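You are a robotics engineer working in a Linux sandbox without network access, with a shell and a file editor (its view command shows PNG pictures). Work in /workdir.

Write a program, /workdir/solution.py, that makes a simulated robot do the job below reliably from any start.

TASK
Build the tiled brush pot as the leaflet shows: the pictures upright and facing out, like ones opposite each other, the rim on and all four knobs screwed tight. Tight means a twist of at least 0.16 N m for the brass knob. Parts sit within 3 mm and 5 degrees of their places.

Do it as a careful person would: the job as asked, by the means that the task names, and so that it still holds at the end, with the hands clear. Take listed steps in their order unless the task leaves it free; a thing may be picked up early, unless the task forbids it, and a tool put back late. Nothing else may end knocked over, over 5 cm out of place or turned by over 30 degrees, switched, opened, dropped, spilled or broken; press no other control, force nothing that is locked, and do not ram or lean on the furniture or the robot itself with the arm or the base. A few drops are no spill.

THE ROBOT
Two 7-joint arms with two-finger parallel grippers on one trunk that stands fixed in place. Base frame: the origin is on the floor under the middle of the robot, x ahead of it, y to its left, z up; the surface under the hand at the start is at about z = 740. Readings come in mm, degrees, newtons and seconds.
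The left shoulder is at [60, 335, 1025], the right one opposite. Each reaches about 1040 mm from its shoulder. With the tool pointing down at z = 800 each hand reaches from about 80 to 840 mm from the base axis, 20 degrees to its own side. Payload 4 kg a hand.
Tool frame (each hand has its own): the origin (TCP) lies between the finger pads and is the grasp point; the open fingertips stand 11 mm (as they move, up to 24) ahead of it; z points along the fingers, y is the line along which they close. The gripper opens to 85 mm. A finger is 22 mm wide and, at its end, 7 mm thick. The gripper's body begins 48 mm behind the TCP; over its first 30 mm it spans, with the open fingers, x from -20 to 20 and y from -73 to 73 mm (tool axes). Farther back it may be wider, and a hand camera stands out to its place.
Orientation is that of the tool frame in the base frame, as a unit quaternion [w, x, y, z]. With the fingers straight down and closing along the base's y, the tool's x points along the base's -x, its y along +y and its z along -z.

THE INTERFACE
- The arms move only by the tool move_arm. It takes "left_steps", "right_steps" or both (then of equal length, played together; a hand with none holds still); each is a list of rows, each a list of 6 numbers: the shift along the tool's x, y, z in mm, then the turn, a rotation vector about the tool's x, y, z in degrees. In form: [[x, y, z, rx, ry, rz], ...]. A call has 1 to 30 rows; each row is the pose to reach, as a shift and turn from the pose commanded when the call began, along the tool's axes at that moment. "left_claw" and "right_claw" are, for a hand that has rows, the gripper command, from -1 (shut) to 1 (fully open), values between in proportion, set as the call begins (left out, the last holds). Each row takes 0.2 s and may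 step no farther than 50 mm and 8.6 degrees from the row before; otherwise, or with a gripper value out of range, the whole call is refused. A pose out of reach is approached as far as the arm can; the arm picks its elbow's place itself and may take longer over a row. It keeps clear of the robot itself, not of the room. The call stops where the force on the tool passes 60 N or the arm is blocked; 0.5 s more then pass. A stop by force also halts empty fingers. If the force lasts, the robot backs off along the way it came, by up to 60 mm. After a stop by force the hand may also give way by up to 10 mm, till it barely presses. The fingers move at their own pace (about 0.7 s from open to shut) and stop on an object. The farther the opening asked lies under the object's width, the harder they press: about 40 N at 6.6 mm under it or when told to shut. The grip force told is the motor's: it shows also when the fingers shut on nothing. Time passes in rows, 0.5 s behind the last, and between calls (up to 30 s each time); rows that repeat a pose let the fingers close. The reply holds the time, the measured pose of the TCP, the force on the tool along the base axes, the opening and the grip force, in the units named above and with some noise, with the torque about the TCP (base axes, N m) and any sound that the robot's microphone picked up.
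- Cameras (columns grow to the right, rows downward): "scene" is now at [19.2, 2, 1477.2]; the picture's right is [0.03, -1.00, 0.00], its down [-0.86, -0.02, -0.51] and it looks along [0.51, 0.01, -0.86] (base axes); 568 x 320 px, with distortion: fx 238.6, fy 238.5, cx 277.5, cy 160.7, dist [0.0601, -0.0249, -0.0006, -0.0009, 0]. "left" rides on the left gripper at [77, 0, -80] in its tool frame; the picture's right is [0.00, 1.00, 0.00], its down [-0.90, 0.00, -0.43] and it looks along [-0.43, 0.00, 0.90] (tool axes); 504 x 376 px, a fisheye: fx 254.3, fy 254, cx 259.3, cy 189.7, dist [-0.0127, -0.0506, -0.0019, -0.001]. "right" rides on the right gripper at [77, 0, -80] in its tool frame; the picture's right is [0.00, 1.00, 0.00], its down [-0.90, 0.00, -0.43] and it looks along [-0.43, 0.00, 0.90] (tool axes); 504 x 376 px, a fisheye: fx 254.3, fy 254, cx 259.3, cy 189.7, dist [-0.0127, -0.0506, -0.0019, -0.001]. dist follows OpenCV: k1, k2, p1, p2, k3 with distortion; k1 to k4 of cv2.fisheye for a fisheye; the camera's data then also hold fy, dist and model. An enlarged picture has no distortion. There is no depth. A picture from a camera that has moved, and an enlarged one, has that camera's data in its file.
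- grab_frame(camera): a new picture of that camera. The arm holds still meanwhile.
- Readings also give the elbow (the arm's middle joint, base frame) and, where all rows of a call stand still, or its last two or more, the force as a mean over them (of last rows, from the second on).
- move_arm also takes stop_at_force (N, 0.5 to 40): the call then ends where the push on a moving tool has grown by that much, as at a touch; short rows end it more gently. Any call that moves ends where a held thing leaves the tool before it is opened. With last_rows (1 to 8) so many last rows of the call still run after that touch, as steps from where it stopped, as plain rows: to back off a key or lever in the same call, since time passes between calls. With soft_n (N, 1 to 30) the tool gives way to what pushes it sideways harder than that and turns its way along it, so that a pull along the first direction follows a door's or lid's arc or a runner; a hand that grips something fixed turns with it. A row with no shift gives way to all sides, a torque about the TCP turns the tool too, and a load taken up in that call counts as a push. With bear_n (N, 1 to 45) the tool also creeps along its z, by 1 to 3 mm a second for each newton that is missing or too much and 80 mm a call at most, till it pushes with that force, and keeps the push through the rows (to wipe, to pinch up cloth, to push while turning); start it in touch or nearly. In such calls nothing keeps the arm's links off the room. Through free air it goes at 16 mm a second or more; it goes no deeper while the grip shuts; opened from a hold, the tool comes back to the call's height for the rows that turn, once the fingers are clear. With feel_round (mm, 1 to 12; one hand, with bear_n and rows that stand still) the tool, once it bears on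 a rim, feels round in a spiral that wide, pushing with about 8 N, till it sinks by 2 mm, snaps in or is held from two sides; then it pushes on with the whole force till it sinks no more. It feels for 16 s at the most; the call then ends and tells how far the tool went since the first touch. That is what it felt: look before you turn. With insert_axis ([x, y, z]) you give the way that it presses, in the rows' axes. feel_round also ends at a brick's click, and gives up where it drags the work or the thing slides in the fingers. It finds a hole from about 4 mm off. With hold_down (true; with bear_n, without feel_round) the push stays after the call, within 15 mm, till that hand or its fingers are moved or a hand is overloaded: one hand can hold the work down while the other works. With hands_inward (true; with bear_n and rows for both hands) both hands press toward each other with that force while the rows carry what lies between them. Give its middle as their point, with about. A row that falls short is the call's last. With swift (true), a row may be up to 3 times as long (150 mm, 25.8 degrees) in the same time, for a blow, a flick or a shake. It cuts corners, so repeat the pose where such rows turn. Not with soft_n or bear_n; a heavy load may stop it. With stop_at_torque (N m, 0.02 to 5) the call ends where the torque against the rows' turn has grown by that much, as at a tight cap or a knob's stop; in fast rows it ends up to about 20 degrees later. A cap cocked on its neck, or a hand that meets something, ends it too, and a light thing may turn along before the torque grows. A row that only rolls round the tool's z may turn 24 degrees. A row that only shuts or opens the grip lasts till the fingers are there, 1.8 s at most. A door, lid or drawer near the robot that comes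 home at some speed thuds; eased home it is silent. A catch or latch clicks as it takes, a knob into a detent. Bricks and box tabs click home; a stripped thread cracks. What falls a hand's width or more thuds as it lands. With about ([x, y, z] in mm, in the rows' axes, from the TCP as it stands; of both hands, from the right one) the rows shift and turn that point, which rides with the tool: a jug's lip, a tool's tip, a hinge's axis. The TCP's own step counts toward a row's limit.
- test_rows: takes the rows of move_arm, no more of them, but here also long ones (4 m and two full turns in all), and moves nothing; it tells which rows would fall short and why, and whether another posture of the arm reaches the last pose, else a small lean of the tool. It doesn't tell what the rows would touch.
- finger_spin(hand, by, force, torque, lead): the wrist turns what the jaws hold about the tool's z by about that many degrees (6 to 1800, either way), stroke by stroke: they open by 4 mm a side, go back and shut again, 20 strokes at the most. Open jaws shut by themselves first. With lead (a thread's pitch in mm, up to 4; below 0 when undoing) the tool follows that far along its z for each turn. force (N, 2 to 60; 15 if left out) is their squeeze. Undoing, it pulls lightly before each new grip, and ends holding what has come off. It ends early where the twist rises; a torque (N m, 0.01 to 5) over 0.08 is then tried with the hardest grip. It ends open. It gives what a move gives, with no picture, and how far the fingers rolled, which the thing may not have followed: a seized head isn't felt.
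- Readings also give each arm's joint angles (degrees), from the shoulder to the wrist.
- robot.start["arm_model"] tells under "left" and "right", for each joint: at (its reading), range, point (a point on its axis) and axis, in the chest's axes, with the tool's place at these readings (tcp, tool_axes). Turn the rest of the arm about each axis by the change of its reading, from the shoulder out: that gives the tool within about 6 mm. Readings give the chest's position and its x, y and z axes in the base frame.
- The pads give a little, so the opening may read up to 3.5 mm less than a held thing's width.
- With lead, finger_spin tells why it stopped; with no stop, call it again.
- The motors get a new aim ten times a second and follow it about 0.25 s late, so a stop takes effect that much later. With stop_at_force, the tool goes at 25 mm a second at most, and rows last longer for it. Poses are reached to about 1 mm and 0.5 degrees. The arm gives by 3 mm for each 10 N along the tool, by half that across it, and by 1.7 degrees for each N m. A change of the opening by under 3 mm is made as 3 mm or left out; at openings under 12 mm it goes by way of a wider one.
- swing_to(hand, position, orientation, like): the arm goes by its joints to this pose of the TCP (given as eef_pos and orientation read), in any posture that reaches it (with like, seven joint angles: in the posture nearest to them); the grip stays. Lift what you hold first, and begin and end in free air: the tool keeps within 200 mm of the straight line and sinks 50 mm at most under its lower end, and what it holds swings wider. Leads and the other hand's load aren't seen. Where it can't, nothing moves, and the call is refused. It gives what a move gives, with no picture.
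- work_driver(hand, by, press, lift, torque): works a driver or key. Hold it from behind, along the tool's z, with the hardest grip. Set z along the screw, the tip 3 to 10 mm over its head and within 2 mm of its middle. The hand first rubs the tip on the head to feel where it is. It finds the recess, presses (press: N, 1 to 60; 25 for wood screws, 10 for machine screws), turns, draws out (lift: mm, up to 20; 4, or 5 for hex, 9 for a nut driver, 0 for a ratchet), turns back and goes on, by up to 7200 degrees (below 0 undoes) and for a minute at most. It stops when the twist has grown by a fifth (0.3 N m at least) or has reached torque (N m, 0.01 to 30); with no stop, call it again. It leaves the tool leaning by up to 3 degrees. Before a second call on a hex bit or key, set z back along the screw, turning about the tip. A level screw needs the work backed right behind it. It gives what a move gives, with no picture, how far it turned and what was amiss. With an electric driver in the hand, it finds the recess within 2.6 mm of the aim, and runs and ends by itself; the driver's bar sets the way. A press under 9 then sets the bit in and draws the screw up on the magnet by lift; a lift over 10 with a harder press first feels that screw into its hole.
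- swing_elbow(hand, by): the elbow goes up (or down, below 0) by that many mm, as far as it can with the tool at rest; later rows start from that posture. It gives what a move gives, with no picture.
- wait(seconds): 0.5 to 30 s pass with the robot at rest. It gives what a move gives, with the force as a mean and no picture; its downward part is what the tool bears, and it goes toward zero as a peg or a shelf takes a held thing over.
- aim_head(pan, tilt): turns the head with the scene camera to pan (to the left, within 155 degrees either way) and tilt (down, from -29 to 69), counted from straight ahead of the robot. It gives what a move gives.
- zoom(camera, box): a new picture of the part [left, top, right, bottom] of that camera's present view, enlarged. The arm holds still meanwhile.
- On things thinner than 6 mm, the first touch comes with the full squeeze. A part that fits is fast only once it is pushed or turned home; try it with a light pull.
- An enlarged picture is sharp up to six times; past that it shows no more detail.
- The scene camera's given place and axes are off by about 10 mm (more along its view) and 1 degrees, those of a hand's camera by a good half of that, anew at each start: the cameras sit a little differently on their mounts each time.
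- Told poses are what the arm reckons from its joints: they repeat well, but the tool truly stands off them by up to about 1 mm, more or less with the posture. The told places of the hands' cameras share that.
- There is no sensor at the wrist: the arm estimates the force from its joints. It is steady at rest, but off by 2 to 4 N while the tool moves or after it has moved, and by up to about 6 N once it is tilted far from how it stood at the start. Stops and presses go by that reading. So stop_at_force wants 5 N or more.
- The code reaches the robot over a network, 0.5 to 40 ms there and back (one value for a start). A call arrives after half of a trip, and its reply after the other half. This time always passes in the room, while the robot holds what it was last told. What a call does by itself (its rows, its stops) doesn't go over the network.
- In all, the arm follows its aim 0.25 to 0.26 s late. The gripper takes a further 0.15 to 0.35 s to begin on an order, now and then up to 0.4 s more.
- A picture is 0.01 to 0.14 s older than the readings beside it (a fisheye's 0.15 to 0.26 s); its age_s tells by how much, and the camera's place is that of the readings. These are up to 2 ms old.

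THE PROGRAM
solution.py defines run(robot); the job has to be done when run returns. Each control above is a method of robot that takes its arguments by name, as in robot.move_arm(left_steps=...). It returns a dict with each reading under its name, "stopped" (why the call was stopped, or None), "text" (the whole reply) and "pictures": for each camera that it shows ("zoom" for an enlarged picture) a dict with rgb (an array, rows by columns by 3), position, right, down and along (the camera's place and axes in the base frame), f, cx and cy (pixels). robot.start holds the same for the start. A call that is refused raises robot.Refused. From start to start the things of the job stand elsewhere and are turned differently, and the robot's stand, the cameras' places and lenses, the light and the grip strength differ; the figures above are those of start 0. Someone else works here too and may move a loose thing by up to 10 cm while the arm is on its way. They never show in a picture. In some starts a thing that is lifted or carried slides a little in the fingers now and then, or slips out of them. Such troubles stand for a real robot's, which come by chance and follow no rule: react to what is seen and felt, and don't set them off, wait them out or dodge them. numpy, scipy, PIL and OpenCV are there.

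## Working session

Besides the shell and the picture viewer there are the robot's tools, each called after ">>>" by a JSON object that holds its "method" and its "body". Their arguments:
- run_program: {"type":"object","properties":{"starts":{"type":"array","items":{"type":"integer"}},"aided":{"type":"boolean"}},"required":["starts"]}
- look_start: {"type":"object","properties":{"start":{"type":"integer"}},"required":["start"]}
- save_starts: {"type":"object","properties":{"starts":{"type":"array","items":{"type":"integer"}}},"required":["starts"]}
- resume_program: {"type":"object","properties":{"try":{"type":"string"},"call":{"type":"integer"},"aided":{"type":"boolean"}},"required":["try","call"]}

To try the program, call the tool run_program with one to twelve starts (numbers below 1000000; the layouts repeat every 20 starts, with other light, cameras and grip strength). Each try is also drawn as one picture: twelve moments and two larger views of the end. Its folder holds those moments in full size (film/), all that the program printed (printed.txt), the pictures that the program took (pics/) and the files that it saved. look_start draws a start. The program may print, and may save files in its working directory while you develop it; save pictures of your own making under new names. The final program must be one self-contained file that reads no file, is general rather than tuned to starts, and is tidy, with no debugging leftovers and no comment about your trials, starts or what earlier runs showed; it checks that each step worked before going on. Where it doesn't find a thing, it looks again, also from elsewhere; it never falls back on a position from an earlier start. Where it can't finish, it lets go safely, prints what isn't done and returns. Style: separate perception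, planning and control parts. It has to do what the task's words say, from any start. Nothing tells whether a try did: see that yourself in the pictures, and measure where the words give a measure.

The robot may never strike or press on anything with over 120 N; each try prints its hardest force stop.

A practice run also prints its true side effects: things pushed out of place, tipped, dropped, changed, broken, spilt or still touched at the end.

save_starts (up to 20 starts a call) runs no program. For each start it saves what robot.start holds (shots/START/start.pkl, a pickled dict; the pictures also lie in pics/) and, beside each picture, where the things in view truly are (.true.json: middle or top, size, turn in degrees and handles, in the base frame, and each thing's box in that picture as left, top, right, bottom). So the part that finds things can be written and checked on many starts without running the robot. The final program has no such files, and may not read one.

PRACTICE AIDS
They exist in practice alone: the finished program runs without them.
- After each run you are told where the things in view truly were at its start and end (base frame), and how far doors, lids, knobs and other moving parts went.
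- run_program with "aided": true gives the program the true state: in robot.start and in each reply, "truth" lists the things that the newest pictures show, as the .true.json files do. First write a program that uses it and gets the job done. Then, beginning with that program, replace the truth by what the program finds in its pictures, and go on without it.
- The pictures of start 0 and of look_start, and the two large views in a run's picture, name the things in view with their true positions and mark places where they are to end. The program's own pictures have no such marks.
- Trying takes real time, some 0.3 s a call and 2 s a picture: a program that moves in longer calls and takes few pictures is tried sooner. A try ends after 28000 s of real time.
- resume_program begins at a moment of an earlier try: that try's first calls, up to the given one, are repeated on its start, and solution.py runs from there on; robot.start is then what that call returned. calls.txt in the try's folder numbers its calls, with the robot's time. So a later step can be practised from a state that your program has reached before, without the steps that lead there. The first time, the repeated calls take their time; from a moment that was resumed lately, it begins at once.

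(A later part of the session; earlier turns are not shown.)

```bash
cd /workdir; for r in 006_start0 007_start0 008_start0; do echo == $r; ls runs/$r; cut -c1-260 runs/$r/printed.txt | tail -60; done
```

```text
== 006_start0
calls.txt
film
film.png
pics
printed.txt
shots.pkl
solution.py
in t 173.4 p [442.2 -11.7 929.6] err [ 0.1 -0.  -0.4] [-0.2  0.1  0.1] F [-1.7, -1.1, -1.0] w 6.7 40.0
   ! stopped in row 9 (right hand): the force on the tool changed by as much as was asked; the commanded pose now lies on the row's line, as far along as the tool got ["stopped in row 9 (right hand): the force on the tool changed by as much as was asked; the c
seat t 177.6 p [442.  -11.3 850.6] err [0. 0. 0.] [0. 0. 0.] F [-0.7, -2.1, 1.2] w 6.7 39.6
[453.0, 32.0, 809.0] 166.0
at tile t 184.4 p [ 493.5 -214.4  845.9] err [ 0.5  0.6 -0.1] [ 0.  -0.5 -0.2] F [0.6, -0.6, -1.1] w 30.0 0.1
gripped t 185.8 p [ 493.7 -215.5  846.9] err [ 0.7 -0.5  0.9] [ 0.2 -0.5 -0.2] F [0.3, -1.6, 0.3] w 6.7 39.2
hover t 190.4 p [409.1  43.6 989.4] err [-0.2  0.7 -0.6] [-0.1 -0.1 -0.1] F [-0.1, -2.9, -1.6] w 6.7 39.8
low t 191.9 p [408.6  43.  954.4] err [-0.7  0.1 -0.6] [-0.1 -0.1 -0.1] F [-0.3, -1.9, 0.1] w 6.7 39.8
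in t 194.4 p [409.5  42.9 929.5] err [ 0.2  0.  -0.5] [-0.1 -0.1 -0.1] F [-0.4, -2.6, -0.5] w 6.7 39.4
   ! stopped in row 9 (right hand): the force on the tool changed by as much as was asked; the commanded pose now lies on the row's line, as far along as the tool got ["stopped in row 9 (right hand): the force on the tool changed by as much as was asked; the c
seat t 198.6 p [409.6  43.2 851.9] err [0. 0. 0.] [0. 0. 0.] F [-1.8, -1.9, 1.4] w 6.7 40.3
[453.0, 32.0, 809.0] 166.0
at tile t 205.4 p [ 616.8 -215.   844.9] err [-0.2  0.  -1.1] [0.1 0.2 0.1] F [0.1, -1.9, 0.0] w 30.0 0.0
gripped t 206.7 p [ 617.1 -216.1  845.3] err [ 0.1 -1.1 -0.7] [0.1 0.2 0.1] F [1.2, -0.2, 0.1] w 6.7 40.1
hover t 215.3 p [496.2  20.8 990.1] err [-0.5 -0.3  0.1] [-0.1 -0.2 -0. ] F [0.8, -0.9, -1.0] w 6.7 39.6
low t 216.8 p [496.3  20.  954.8] err [-0.4 -1.1 -0.2] [-0.1 -0.1 -0. ] F [1.4, -1.2, -1.0] w 6.7 39.5
   ! stopped in row 5 (right hand): the force on the tool changed by as much as was asked; the commanded pose now lies on the row's line, as far along as the tool got ["stopped in row 5 (right hand): the force on the tool changed by as much as was asked; the c
in t 218.3 p [496.6  20.5 950.4] err [0. 0. 0.] [0. 0. 0.] F [0.3, -1.6, 0.4] w 6.7 39.9
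   ! None ['the right tool went since the first touch: [0.9, 0.0, -80.2]']
felt t 233.2 p [497.7  20.8 870.1] err [0. 0. 0.] [0. 0. 0.] F [-1.8, -3.0, 0.5] w 6.7 39.5
   ! stopped in row 5 (right hand): the force on the tool changed by as much as was asked; the commanded pose now lies on the row's line, as far along as the tool got ["stopped in row 5 (right hand): the force on the tool changed by as much as was asked; the c
seat t 235.1 p [497.6  21.1 850.2] err [0. 0. 0.] [0. 0. 0.] F [-1.5, -1.4, 0.7] w 6.7 39.7
[453.0, 32.0, 809.0] 166.0
at rim t 251.4 p [463.1 329.8 764.7] err [-0.9  0.4 -0.3] [-0.2 -0.1  0.3] F [1.0, 0.5, 0.4] w 47.4 0.0
gripped t 253.3 p [462.9 329.9 764.9] err [-1.1  0.5 -0.1] [-0.2 -0.1  0.3] F [1.0, -0.2, 1.0] w 24.8 39.7
   ! stopped in row 11 (left hand): the force on the tool changed by as much as was asked; the commanded pose now lies on the row's line, as far along as the tool got ["stopped in row 11 (left hand): the force on the tool changed by as much as was asked; the c
in t 263.0 p [406.1  43.1 881.9] err [0. 0. 0.] [0. 0. 0.] F [-0.9, 1.3, 0.3] w 24.8 39.8
[453.0, 32.0, 809.0] 166.0
[453.0, 32.0, 809.0] 166.0
at knob t 271.8 p [ 334.3 -304.5  765.2] err [0.3 2.5 0.2] [-0.3  0.1  0.3] F [1.7, -2.5, 0.4] w 43.3 0.1
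gripped t 273.1 p [ 334.1 -304.6  765.1] err [0.1 2.4 0.1] [-0.3  0.1  0.3] F [1.8, -2.7, 0.6] w 20.7 39.5
   ! stopped in row 6 (right hand): the force on the tool changed by as much as was asked; the commanded pose now lies on the row's line, as far along as the tool got ["stopped in row 6 (right hand): the force on the tool changed by as much as was asked; the c
on rod t 282.2 p [422.   88.  904.2] err [0. 0. 0.] [0. 0. 0.] F [-1.0, -1.2, 0.8] w 20.7 40.2
spun t 305.9 p [422.   87.1 903. ] err [0. 0. 0.] [0. 0. 0.] F [-0.2, -1.9, 0.0] w 0.0 30.1
   ! the grip shut on nothing ['heard: thud', 'fingers rolled: 260.0', 'strokes: 2', 'stopped: the grip shut on nothing'] [0.06, 0.11, 0.04]
[{'name': 'pot base', 'centre': [453.0, 32.0, 809.0], 'size': [130.0, 130.0, 139.0], 'yaw': 166.0, 'tilt': 0, 'foot_top_z': [740.0, 879.0]}]
[453.0, 32.0, 809.0] 166.0
at knob t 313.9 p [ 492.3 -431.1  764.1] err [-0.7 -0.1 -0.9] [0. 0. 0.] F [0.2, -2.0, -0.2] w 42.9 0.1
gripped t 315.2 p [ 492.2 -431.2  764.3] err [-0.8 -0.2 -0.7] [0. 0. 0.] F [0.1, -2.0, -0.1] w 20.4 39.8
   ! stopped in row 7 (right hand): the force on the tool changed by as much as was asked; the commanded pose now lies on the row's line, as far along as the tool got ["stopped in row 7 (right hand): the force on the tool changed by as much as was asked; the c
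on rod t 324.6 p [397.8  -1.3 899.1] err [0. 0. 0.] [0. 0. 0.] F [-0.3, -3.0, 0.7] w 20.4 39.6
spun t 390.3 p [398.1  -2.  896.1] err [0. 0. 0.] [0. 0. 0.] F [-0.2, -1.7, 0.0] w 31.1 0.0
   ! None ['fingers rolled: 1010.0', 'strokes: 6'] [-0.02, 0.08, 0.12]
[{'name': 'pot base', 'centre': [452.0, 31.0, 809.0], 'size': [130.0, 130.0, 139.0], 'yaw': 167.0, 'tilt': 0, 'foot_top_z': [740.0, 879.0]}, {'name': 'brass knob', 'centre': [398.0, -2.0, 882.0], 'size': [22.0, 22.0, 19.0], 'yaw': -14.0, 'tilt': 0, 'foot_top_z
spun t 449.8 p [398.5  -1.9 894.3] err [0. 0. 0.] [0. 0. 0.] F [-0.2, -1.4, 0.1] w 31.1 0.1
   ! None ['fingers rolled: 720.0', 'strokes: 5'] [-0.2, 0.04, 0.2]
[{'name': 'pot base', 'centre': [451.0, 31.0, 809.0], 'size': [130.0, 130.0, 139.0], 'yaw': 167.0, 'tilt': 0, 'foot_top_z': [740.0, 879.0]}, {'name': 'brass knob', 'centre': [397.0, -2.0, 880.0], 'size': [22.0, 22.0, 19.0], 'yaw': -13.0, 'tilt': 0, 'foot_top_z
spun t 502.7 p [396.6  -2.5 893.5] err [0. 0. 0.] [0. 0. 0.] F [0.1, -2.0, -0.1] w 31.1 0.0
   ! the twist at the wrist rose to the torque asked for ['fingers rolled: 428.0', 'strokes: 5', 'stopped: the twist at the wrist rose to the torque asked for'] [0.05, 0.39, 0.09]
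[{'name': 'pot base', 'centre': [451.0, 31.0, 809.0], 'size': [130.0, 130.0, 139.0], 'yaw': 167.0, 'tilt': 0, 'foot_top_z': [740.0, 879.0]}, {'name': 'brass knob', 'centre': [397.0, -3.0, 878.0], 'size': [22.0, 22.0, 19.0], 'yaw': -91.0, 'tilt': 0, 'foot_top_z
[451.0, 31.0, 809.0] 167.0
at knob t 513.3 p [ 482.2 -300.8  764.9] err [ 0.2  0.2 -0.1] [ 0.1 -0.  -0.3] F [-0.9, -1.5, -0.3] w 43.3 0.1
gripped t 515.0 p [ 482.3 -300.7  764.9] err [ 0.3  0.3 -0.1] [ 0.1 -0.1 -0.3] F [-1.0, -1.5, -0.5] w 20.7 39.7
   ! None ['right hand out of reach, approached as far as the arm can: row 2 (row 2: joint 6, 7 at its end (1 is at the shoulder); short by 9.0 mm and 1.0 degrees)']
   ! None ['right hand out of reach, approached as far as the arm can: row 1 (row 1: joint 6, 7 at its end (1 is at the shoulder); short by 7.0 mm and 0.0 degrees)']
   ! None ['right hand out of reach, approached as far as the arm can: row 3 (row 3: joint 6, 7 at its end (1 is at the shoulder); short by 5.0 mm and 0.0 degrees)']
on rod t 520.8 p [ 480.9 -223.4  946.2] err [0. 0. 0.] [0. 0. 0.] F [0.8, -1.8, -0.6] w 20.7 39.3
spun t 537.6 p [ 480.9 -222.8  943.9] err [0. 0. 0.] [0. 0. 0.] F [-0.7, -2.6, 0.0] w 0.0 31.8
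   ! the grip shut on nothing ['heard: thud', 'fingers rolled: 0.0', 'strokes: 0', 'stopped: the grip shut on nothing'] [0.22, 0.06, 0.25]
[{'name': 'pot base', 'centre': [451.0, 31.0, 809.0], 'size': [130.0, 130.0, 139.0], 'yaw': 167.0, 'tilt': 0, 'foot_top_z': [740.0, 879.0]}, {'name': 'brass knob', 'centre': [397.0, -3.0, 878.0], 'size': [22.0, 22.0, 19.0], 'yaw': -91.0, 'tilt': 0, 'foot_top_z
== 007_start0
calls.txt
film
film.png
pics
printed.txt
solution.py
start t 324.6 [398.0, -1.3, 899.1] j7 58.8 M 0.23 Fz 0.6 w 20.4 40.6 [('pot', [452.0, 31.0, 809.0], 167.0), ('bra', [398.0, -2.0, 884.0], -85.0)]  
[24.3, 34.3, -30.8, 93.4, 19.8, 57.8, 58.8]
roll t 327.5 [396.5, -1.3, 898.6] j7 -57.9 M 0.25 Fz -0.3 w 20.4 39.2 [('pot', [451.0, 32.0, 809.0], 165.0), ('bra', [396.0, 0.0, 884.0], 97.0)]  
regrip t 333.4 [397.8, -0.4, 898.4] j7 84.0 M 0.06 Fz 0.3 w 21.5 39.7 [('pot', [451.0, 32.0, 809.0], 165.0), ('bra', [396.0, -1.0, 884.0], 96.0)]  
roll t 334.6 [397.5, -0.9, 898.3] j7 66.6 M 0.25 Fz -0.7 w 21.5 39.8 [('pot', [451.0, 32.0, 809.0], 165.0), ('bra', [396.0, -1.0, 884.0], 71.0)] stopped in row 2 (right hand): the torque grew by the amount asked; th 
[5.4, 54.2, -75.5, 92.9, 53.8, 76.5, 66.6]
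open t 336.7 [398.0, -1.1, 898.6] j7 92.0 M 0.08 Fz -0.3 w 30.3 0.1 [('pot', [451.0, 32.0, 809.0], 165.0), ('bra', [396.0, -1.0, 884.0], 71.0)]  
regrip t 337.8 [397.5, -0.8, 899.0] j7 91.9 M 0.12 Fz -0.2 w 20.7 39.2 [('pot', [450.0, 31.0, 809.0], 166.0), ('bra', [396.0, -1.0, 884.0], 71.0)]  
inc t 338.5 [397.5, -0.9, 899.0] j7 88.9 M 0.1 Fz 2.0 w 20.7 39.6 [('pot', [450.0, 31.0, 809.0], 166.0), ('bra', [396.0, -1.0, 884.0], 68.0)]  
inc t 339.2 [397.5, -1.0, 899.0] j7 86.2 M 0.08 Fz 3.2 w 20.7 40.1 [('pot', [450.0, 31.0, 809.0], 166.0), ('bra', [396.0, -1.0, 884.0], 65.0)]  
inc t 339.9 [397.5, -1.1, 899.0] j7 83.5 M 0.25 Fz 2.2 w 20.7 39.7 [('pot', [450.0, 31.0, 809.0], 166.0), ('bra', [396.0, -1.0, 884.0], 62.0)]  
inc t 340.6 [397.5, -1.2, 898.9] j7 80.8 M 0.1 Fz 2.7 w 20.7 39.7 [('pot', [450.0, 31.0, 809.0], 166.0), ('bra', [396.0, -1.0, 884.0], 59.0)]  
inc t 341.3 [397.5, -1.3, 898.9] j7 78.1 M 0.14 Fz 2.1 w 20.7 40.1 [('pot', [450.0, 31.0, 809.0], 166.0), ('bra', [396.0, -1.0, 884.0], 57.0)]  
inc t 342.1 [397.5, -1.3, 898.8] j7 75.2 M 0.04 Fz 2.9 w 20.7 39.9 [('pot', [450.0, 31.0, 809.0], 166.0), ('bra', [396.0, -1.0, 884.0], 54.0)]  
inc t 342.8 [397.5, -1.4, 898.8] j7 72.2 M 0.03 Fz 3.1 w 20.7 39.3 [('pot', [450.0, 31.0, 809.0], 166.0), ('bra', [396.0, -1.0, 884.0], 50.0)]  
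inc t 343.5 [397.4, -1.5, 898.8] j7 69.6 M 0.1 Fz 3.4 w 20.7 39.7 [('pot', [450.0, 31.0, 809.0], 166.0), ('bra', [396.0, -1.0, 884.0], 48.0)]  
inc t 344.2 [397.4, -1.6, 898.8] j7 66.7 M 0.2 Fz 2.3 w 20.7 40.1 [('pot', [450.0, 31.0, 809.0], 166.0), ('bra', [396.0, -1.0, 884.0], 44.0)]  
inc t 344.9 [397.4, -1.7, 898.8] j7 64.1 M 0.24 Fz 3.5 w 20.7 39.8 [('pot', [450.0, 31.0, 809.0], 166.0), ('bra', [396.0, -1.0, 884.0], 41.0)]  
inc t 345.6 [397.4, -1.8, 898.8] j7 61.1 M 0.13 Fz 0.2 w 20.7 39.9 [('pot', [450.0, 31.0, 809.0], 166.0), ('bra', [396.0, -1.0, 884.0], 39.0)]  
inc t 346.3 [397.3, -1.8, 898.8] j7 58.3 M 0.11 Fz -0.9 w 20.7 39.9 [('pot', [450.0, 31.0, 809.0], 166.0), ('bra', [396.0, -1.0, 884.0], 36.0)]  
inc t 347.0 [397.5, -2.0, 898.9] j7 55.5 M 0.16 Fz 0.1 w 20.7 40.0 [('pot', [450.0, 31.0, 809.0], 166.0), ('bra', [396.0, -1.0, 884.0], 33.0)]  
inc t 347.8 [397.4, -2.0, 898.9] j7 52.9 M 0.25 Fz 0.4 w 20.7 39.7 [('pot', [450.0, 31.0, 809.0], 166.0), ('bra', [396.0, -1.0, 884.0], 30.0)]  
inc t 348.5 [397.4, -2.1, 898.8] j7 50.3 M 0.24 Fz -0.8 w 20.7 40.6 [('pot', [450.0, 31.0, 809.0], 166.0), ('bra', [396.0, -1.0, 884.0], 27.0)]  
inc t 349.2 [397.3, -2.1, 898.8] j7 47.7 M 0.24 Fz -0.5 w 20.7 39.7 [('pot', [450.0, 31.0, 809.0], 166.0), ('bra', [396.0, -1.0, 884.0], 24.0)]  
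inc t 349.9 [397.2, -2.1, 898.8] j7 44.2 M 0.11 Fz 1.4 w 20.7 39.7 [('pot', [450.0, 31.0, 809.0], 166.0), ('bra', [396.0, -1.0, 884.0], 21.0)]  
inc t 350.6 [397.2, -2.2, 898.8] j7 41.4 M 0.11 Fz 0.0 w 20.7 39.8 [('pot', [450.0, 31.0, 809.0], 166.0), ('bra', [396.0, -1.0, 884.0], 19.0)]  
inc t 351.3 [397.2, -2.3, 898.8] j7 39.1 M 0.17 Fz 1.8 w 20.7 39.7 [('pot', [450.0, 31.0, 810.0], 166.0), ('bra', [396.0, -1.0, 884.0], 16.0)]  
inc t 352.0 [397.2, -2.2, 898.8] j7 36.4 M 0.23 Fz 0.6 w 20.7 39.6 [('pot', [450.0, 32.0, 810.0], 166.0), ('bra', [396.0, -1.0, 884.0], 13.0)]  
inc t 352.7 [397.0, -2.1, 898.8] j7 33.7 M 0.18 Fz -0.6 w 20.7 40.2 [('pot', [450.0, 32.0, 810.0], 165.0), ('bra', [396.0, -1.0, 884.0], 11.0)]  
inc t 353.4 [396.8, -1.8, 898.7] j7 31.3 M 0.26 Fz 0.4 w 20.7 39.3 [('pot', [450.0, 32.0, 810.0], 165.0), ('bra', [395.0, 0.0, 884.0], 8.0)]  
inc t 354.2 [396.6, -1.8, 898.7] j7 28.3 M 0.22 Fz -1.3 w 20.4 40.1 [('pot', [450.0, 32.0, 809.0], 165.0), ('bra', [395.0, 0.0, 884.0], 5.0)]  
inc t 354.9 [396.4, -1.6, 898.7] j7 25.4 M 0.34 Fz 0.4 w 20.4 39.9 [('pot', [450.0, 32.0, 810.0], 165.0), ('bra', [395.0, 0.0, 884.0], 2.0)]  
inc t 355.6 [396.2, -1.8, 898.7] j7 22.7 M 0.32 Fz -0.1 w 20.4 39.9 [('pot', [450.0, 32.0, 809.0], 165.0), ('bra', [395.0, 0.0, 884.0], -1.0)]  
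== 008_start0
calls.txt
film
film.png
pics
printed.txt
solution.py
start t 324.6 [397.9, -1.3, 899.3] j [-30.8, 58.8] M 0.23 [('pot', [452.0, 31.0, 809.0], 167.0), ('bra', [398.0, -2.0, 884.0], -85.0)] ['5.79 times; it has an f, cx and cy of its own']
spin t 385.1 [397.5, -2.0, 897.1] j [67.7, -175.7] M 0.1 [('pot', [452.0, 31.0, 809.0], 167.0), ('bra', [398.0, -2.0, 882.0], 165.0)] ['fingers rolled: 830.0', 'strokes: 5']
spin t 457.1 [397.3, -2.2, 895.6] j [67.5, -175.5] M 0.26 [('pot', [451.0, 31.0, 809.0], 167.0), ('bra', [397.0, -2.0, 880.0], 167.0)] ['fingers rolled: 720.0', 'strokes: 5']
spin t 524.8 [397.7, -3.8, 893.5] j [28.4, -73.1] M 0.25 [('pot', [451.0, 31.0, 809.0], 167.0), ('bra', [397.0, -4.0, 878.0], -68.0)] ['fingers rolled: 586.0', 'strokes: 6', 'stopped: the twist at the wrist rose to the torque asked for']
tq 0.10 t 537.2 [397.6, -3.9, 893.7] j [30.8, -82.0] M 0.29 [('pot', [451.0, 31.0, 809.0], 167.0), ('bra', [397.0, -4.0, 878.0], -79.0)] ['fingers rolled: 2.0', 'strokes: 2', 'stopped: the twist at the wrist rose to the torque asked for']
tq 0.16 t 548.5 [397.4, -3.8, 893.8] j [32.4, -88.5] M 0.31 [('pot', [451.0, 31.0, 809.0], 167.0), ('bra', [397.0, -4.0, 878.0], -86.0)] ['fingers rolled: 2.0', 'strokes: 2', 'stopped: the twist at the wrist rose to the torque asked for']
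tq 0.20 t 559.9 [397.3, -3.8, 894.0] j [33.1, -91.6] M 0.25 [('pot', [451.0, 31.0, 809.0], 167.0), ('bra', [397.0, -4.0, 878.0], -89.0)] ['fingers rolled: 1.0', 'strokes: 2', 'stopped: the twist at the wrist rose to the torque asked for']
tq 0.20 t 571.5 [397.3, -3.7, 893.9] j [33.3, -93.1] M 0.15 [('pot', [451.0, 31.0, 809.0], 167.0), ('bra', [397.0, -4.0, 878.0], -91.0)] ['fingers rolled: 1.0', 'strokes: 2', 'stopped: the twist at the wrist rose to the torque asked for']
tq 0.25 t 583.0 [396.9, -3.5, 893.5] j [34.5, -98.3] M 0.18 [('pot', [451.0, 31.0, 809.0], 167.0), ('bra', [397.0, -4.0, 878.0], -96.0)] ['fingers rolled: 1.0', 'strokes: 2', 'stopped: the twist at the wrist rose to the torque asked for']
tq 0.30 t 594.5 [397.0, -3.5, 893.6] j [35.0, -100.6] M 0.13 [('pot', [451.0, 31.0, 809.0], 167.0), ('bra', [397.0, -4.0, 878.0], -99.0)] ['fingers rolled: 1.0', 'strokes: 2', 'stopped: the twist at the wrist rose to the torque asked for']
tq 0.30 t 606.3 [397.0, -3.7, 893.5] j [36.0, -105.0] M 0.24 [('pot', [451.0, 31.0, 809.0], 167.0), ('bra', [397.0, -4.0, 878.0], -104.0)] ['fingers rolled: 1.0', 'strokes: 2', 'stopped: the twist at the wrist rose to the torque asked for']
tq 0.40 t 619.4 [397.4, -3.0, 893.3] j [41.2, -123.2] M 0.08 [('pot', [459.0, 15.0, 809.0], 150.0), ('bra', [398.0, -1.0, 878.0], -123.0)] ['fingers rolled: 11.0', 'strokes: 2', 'stopped: the twist at the wrist rose to the torque asked for']
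tq 0.50 t 626.3 [397.9, -3.0, 893.3] j [48.6, -163.8] M 0.24 [('pot', [456.0, -31.0, 809.0], 108.0), ('bra', [399.0, -2.0, 878.0], -166.0)] ['fingers rolled: 45.0', 'strokes: 1']
tq 0.70 t 638.7 [398.3, -4.1, 893.6] j [46.3, -165.0] M 0.31 [('pot', [420.0, -63.0, 809.0], 64.0), ('bra', [400.0, -3.0, 878.0], 149.0)] ['fingers rolled: 45.0', 'strokes: 1']
```

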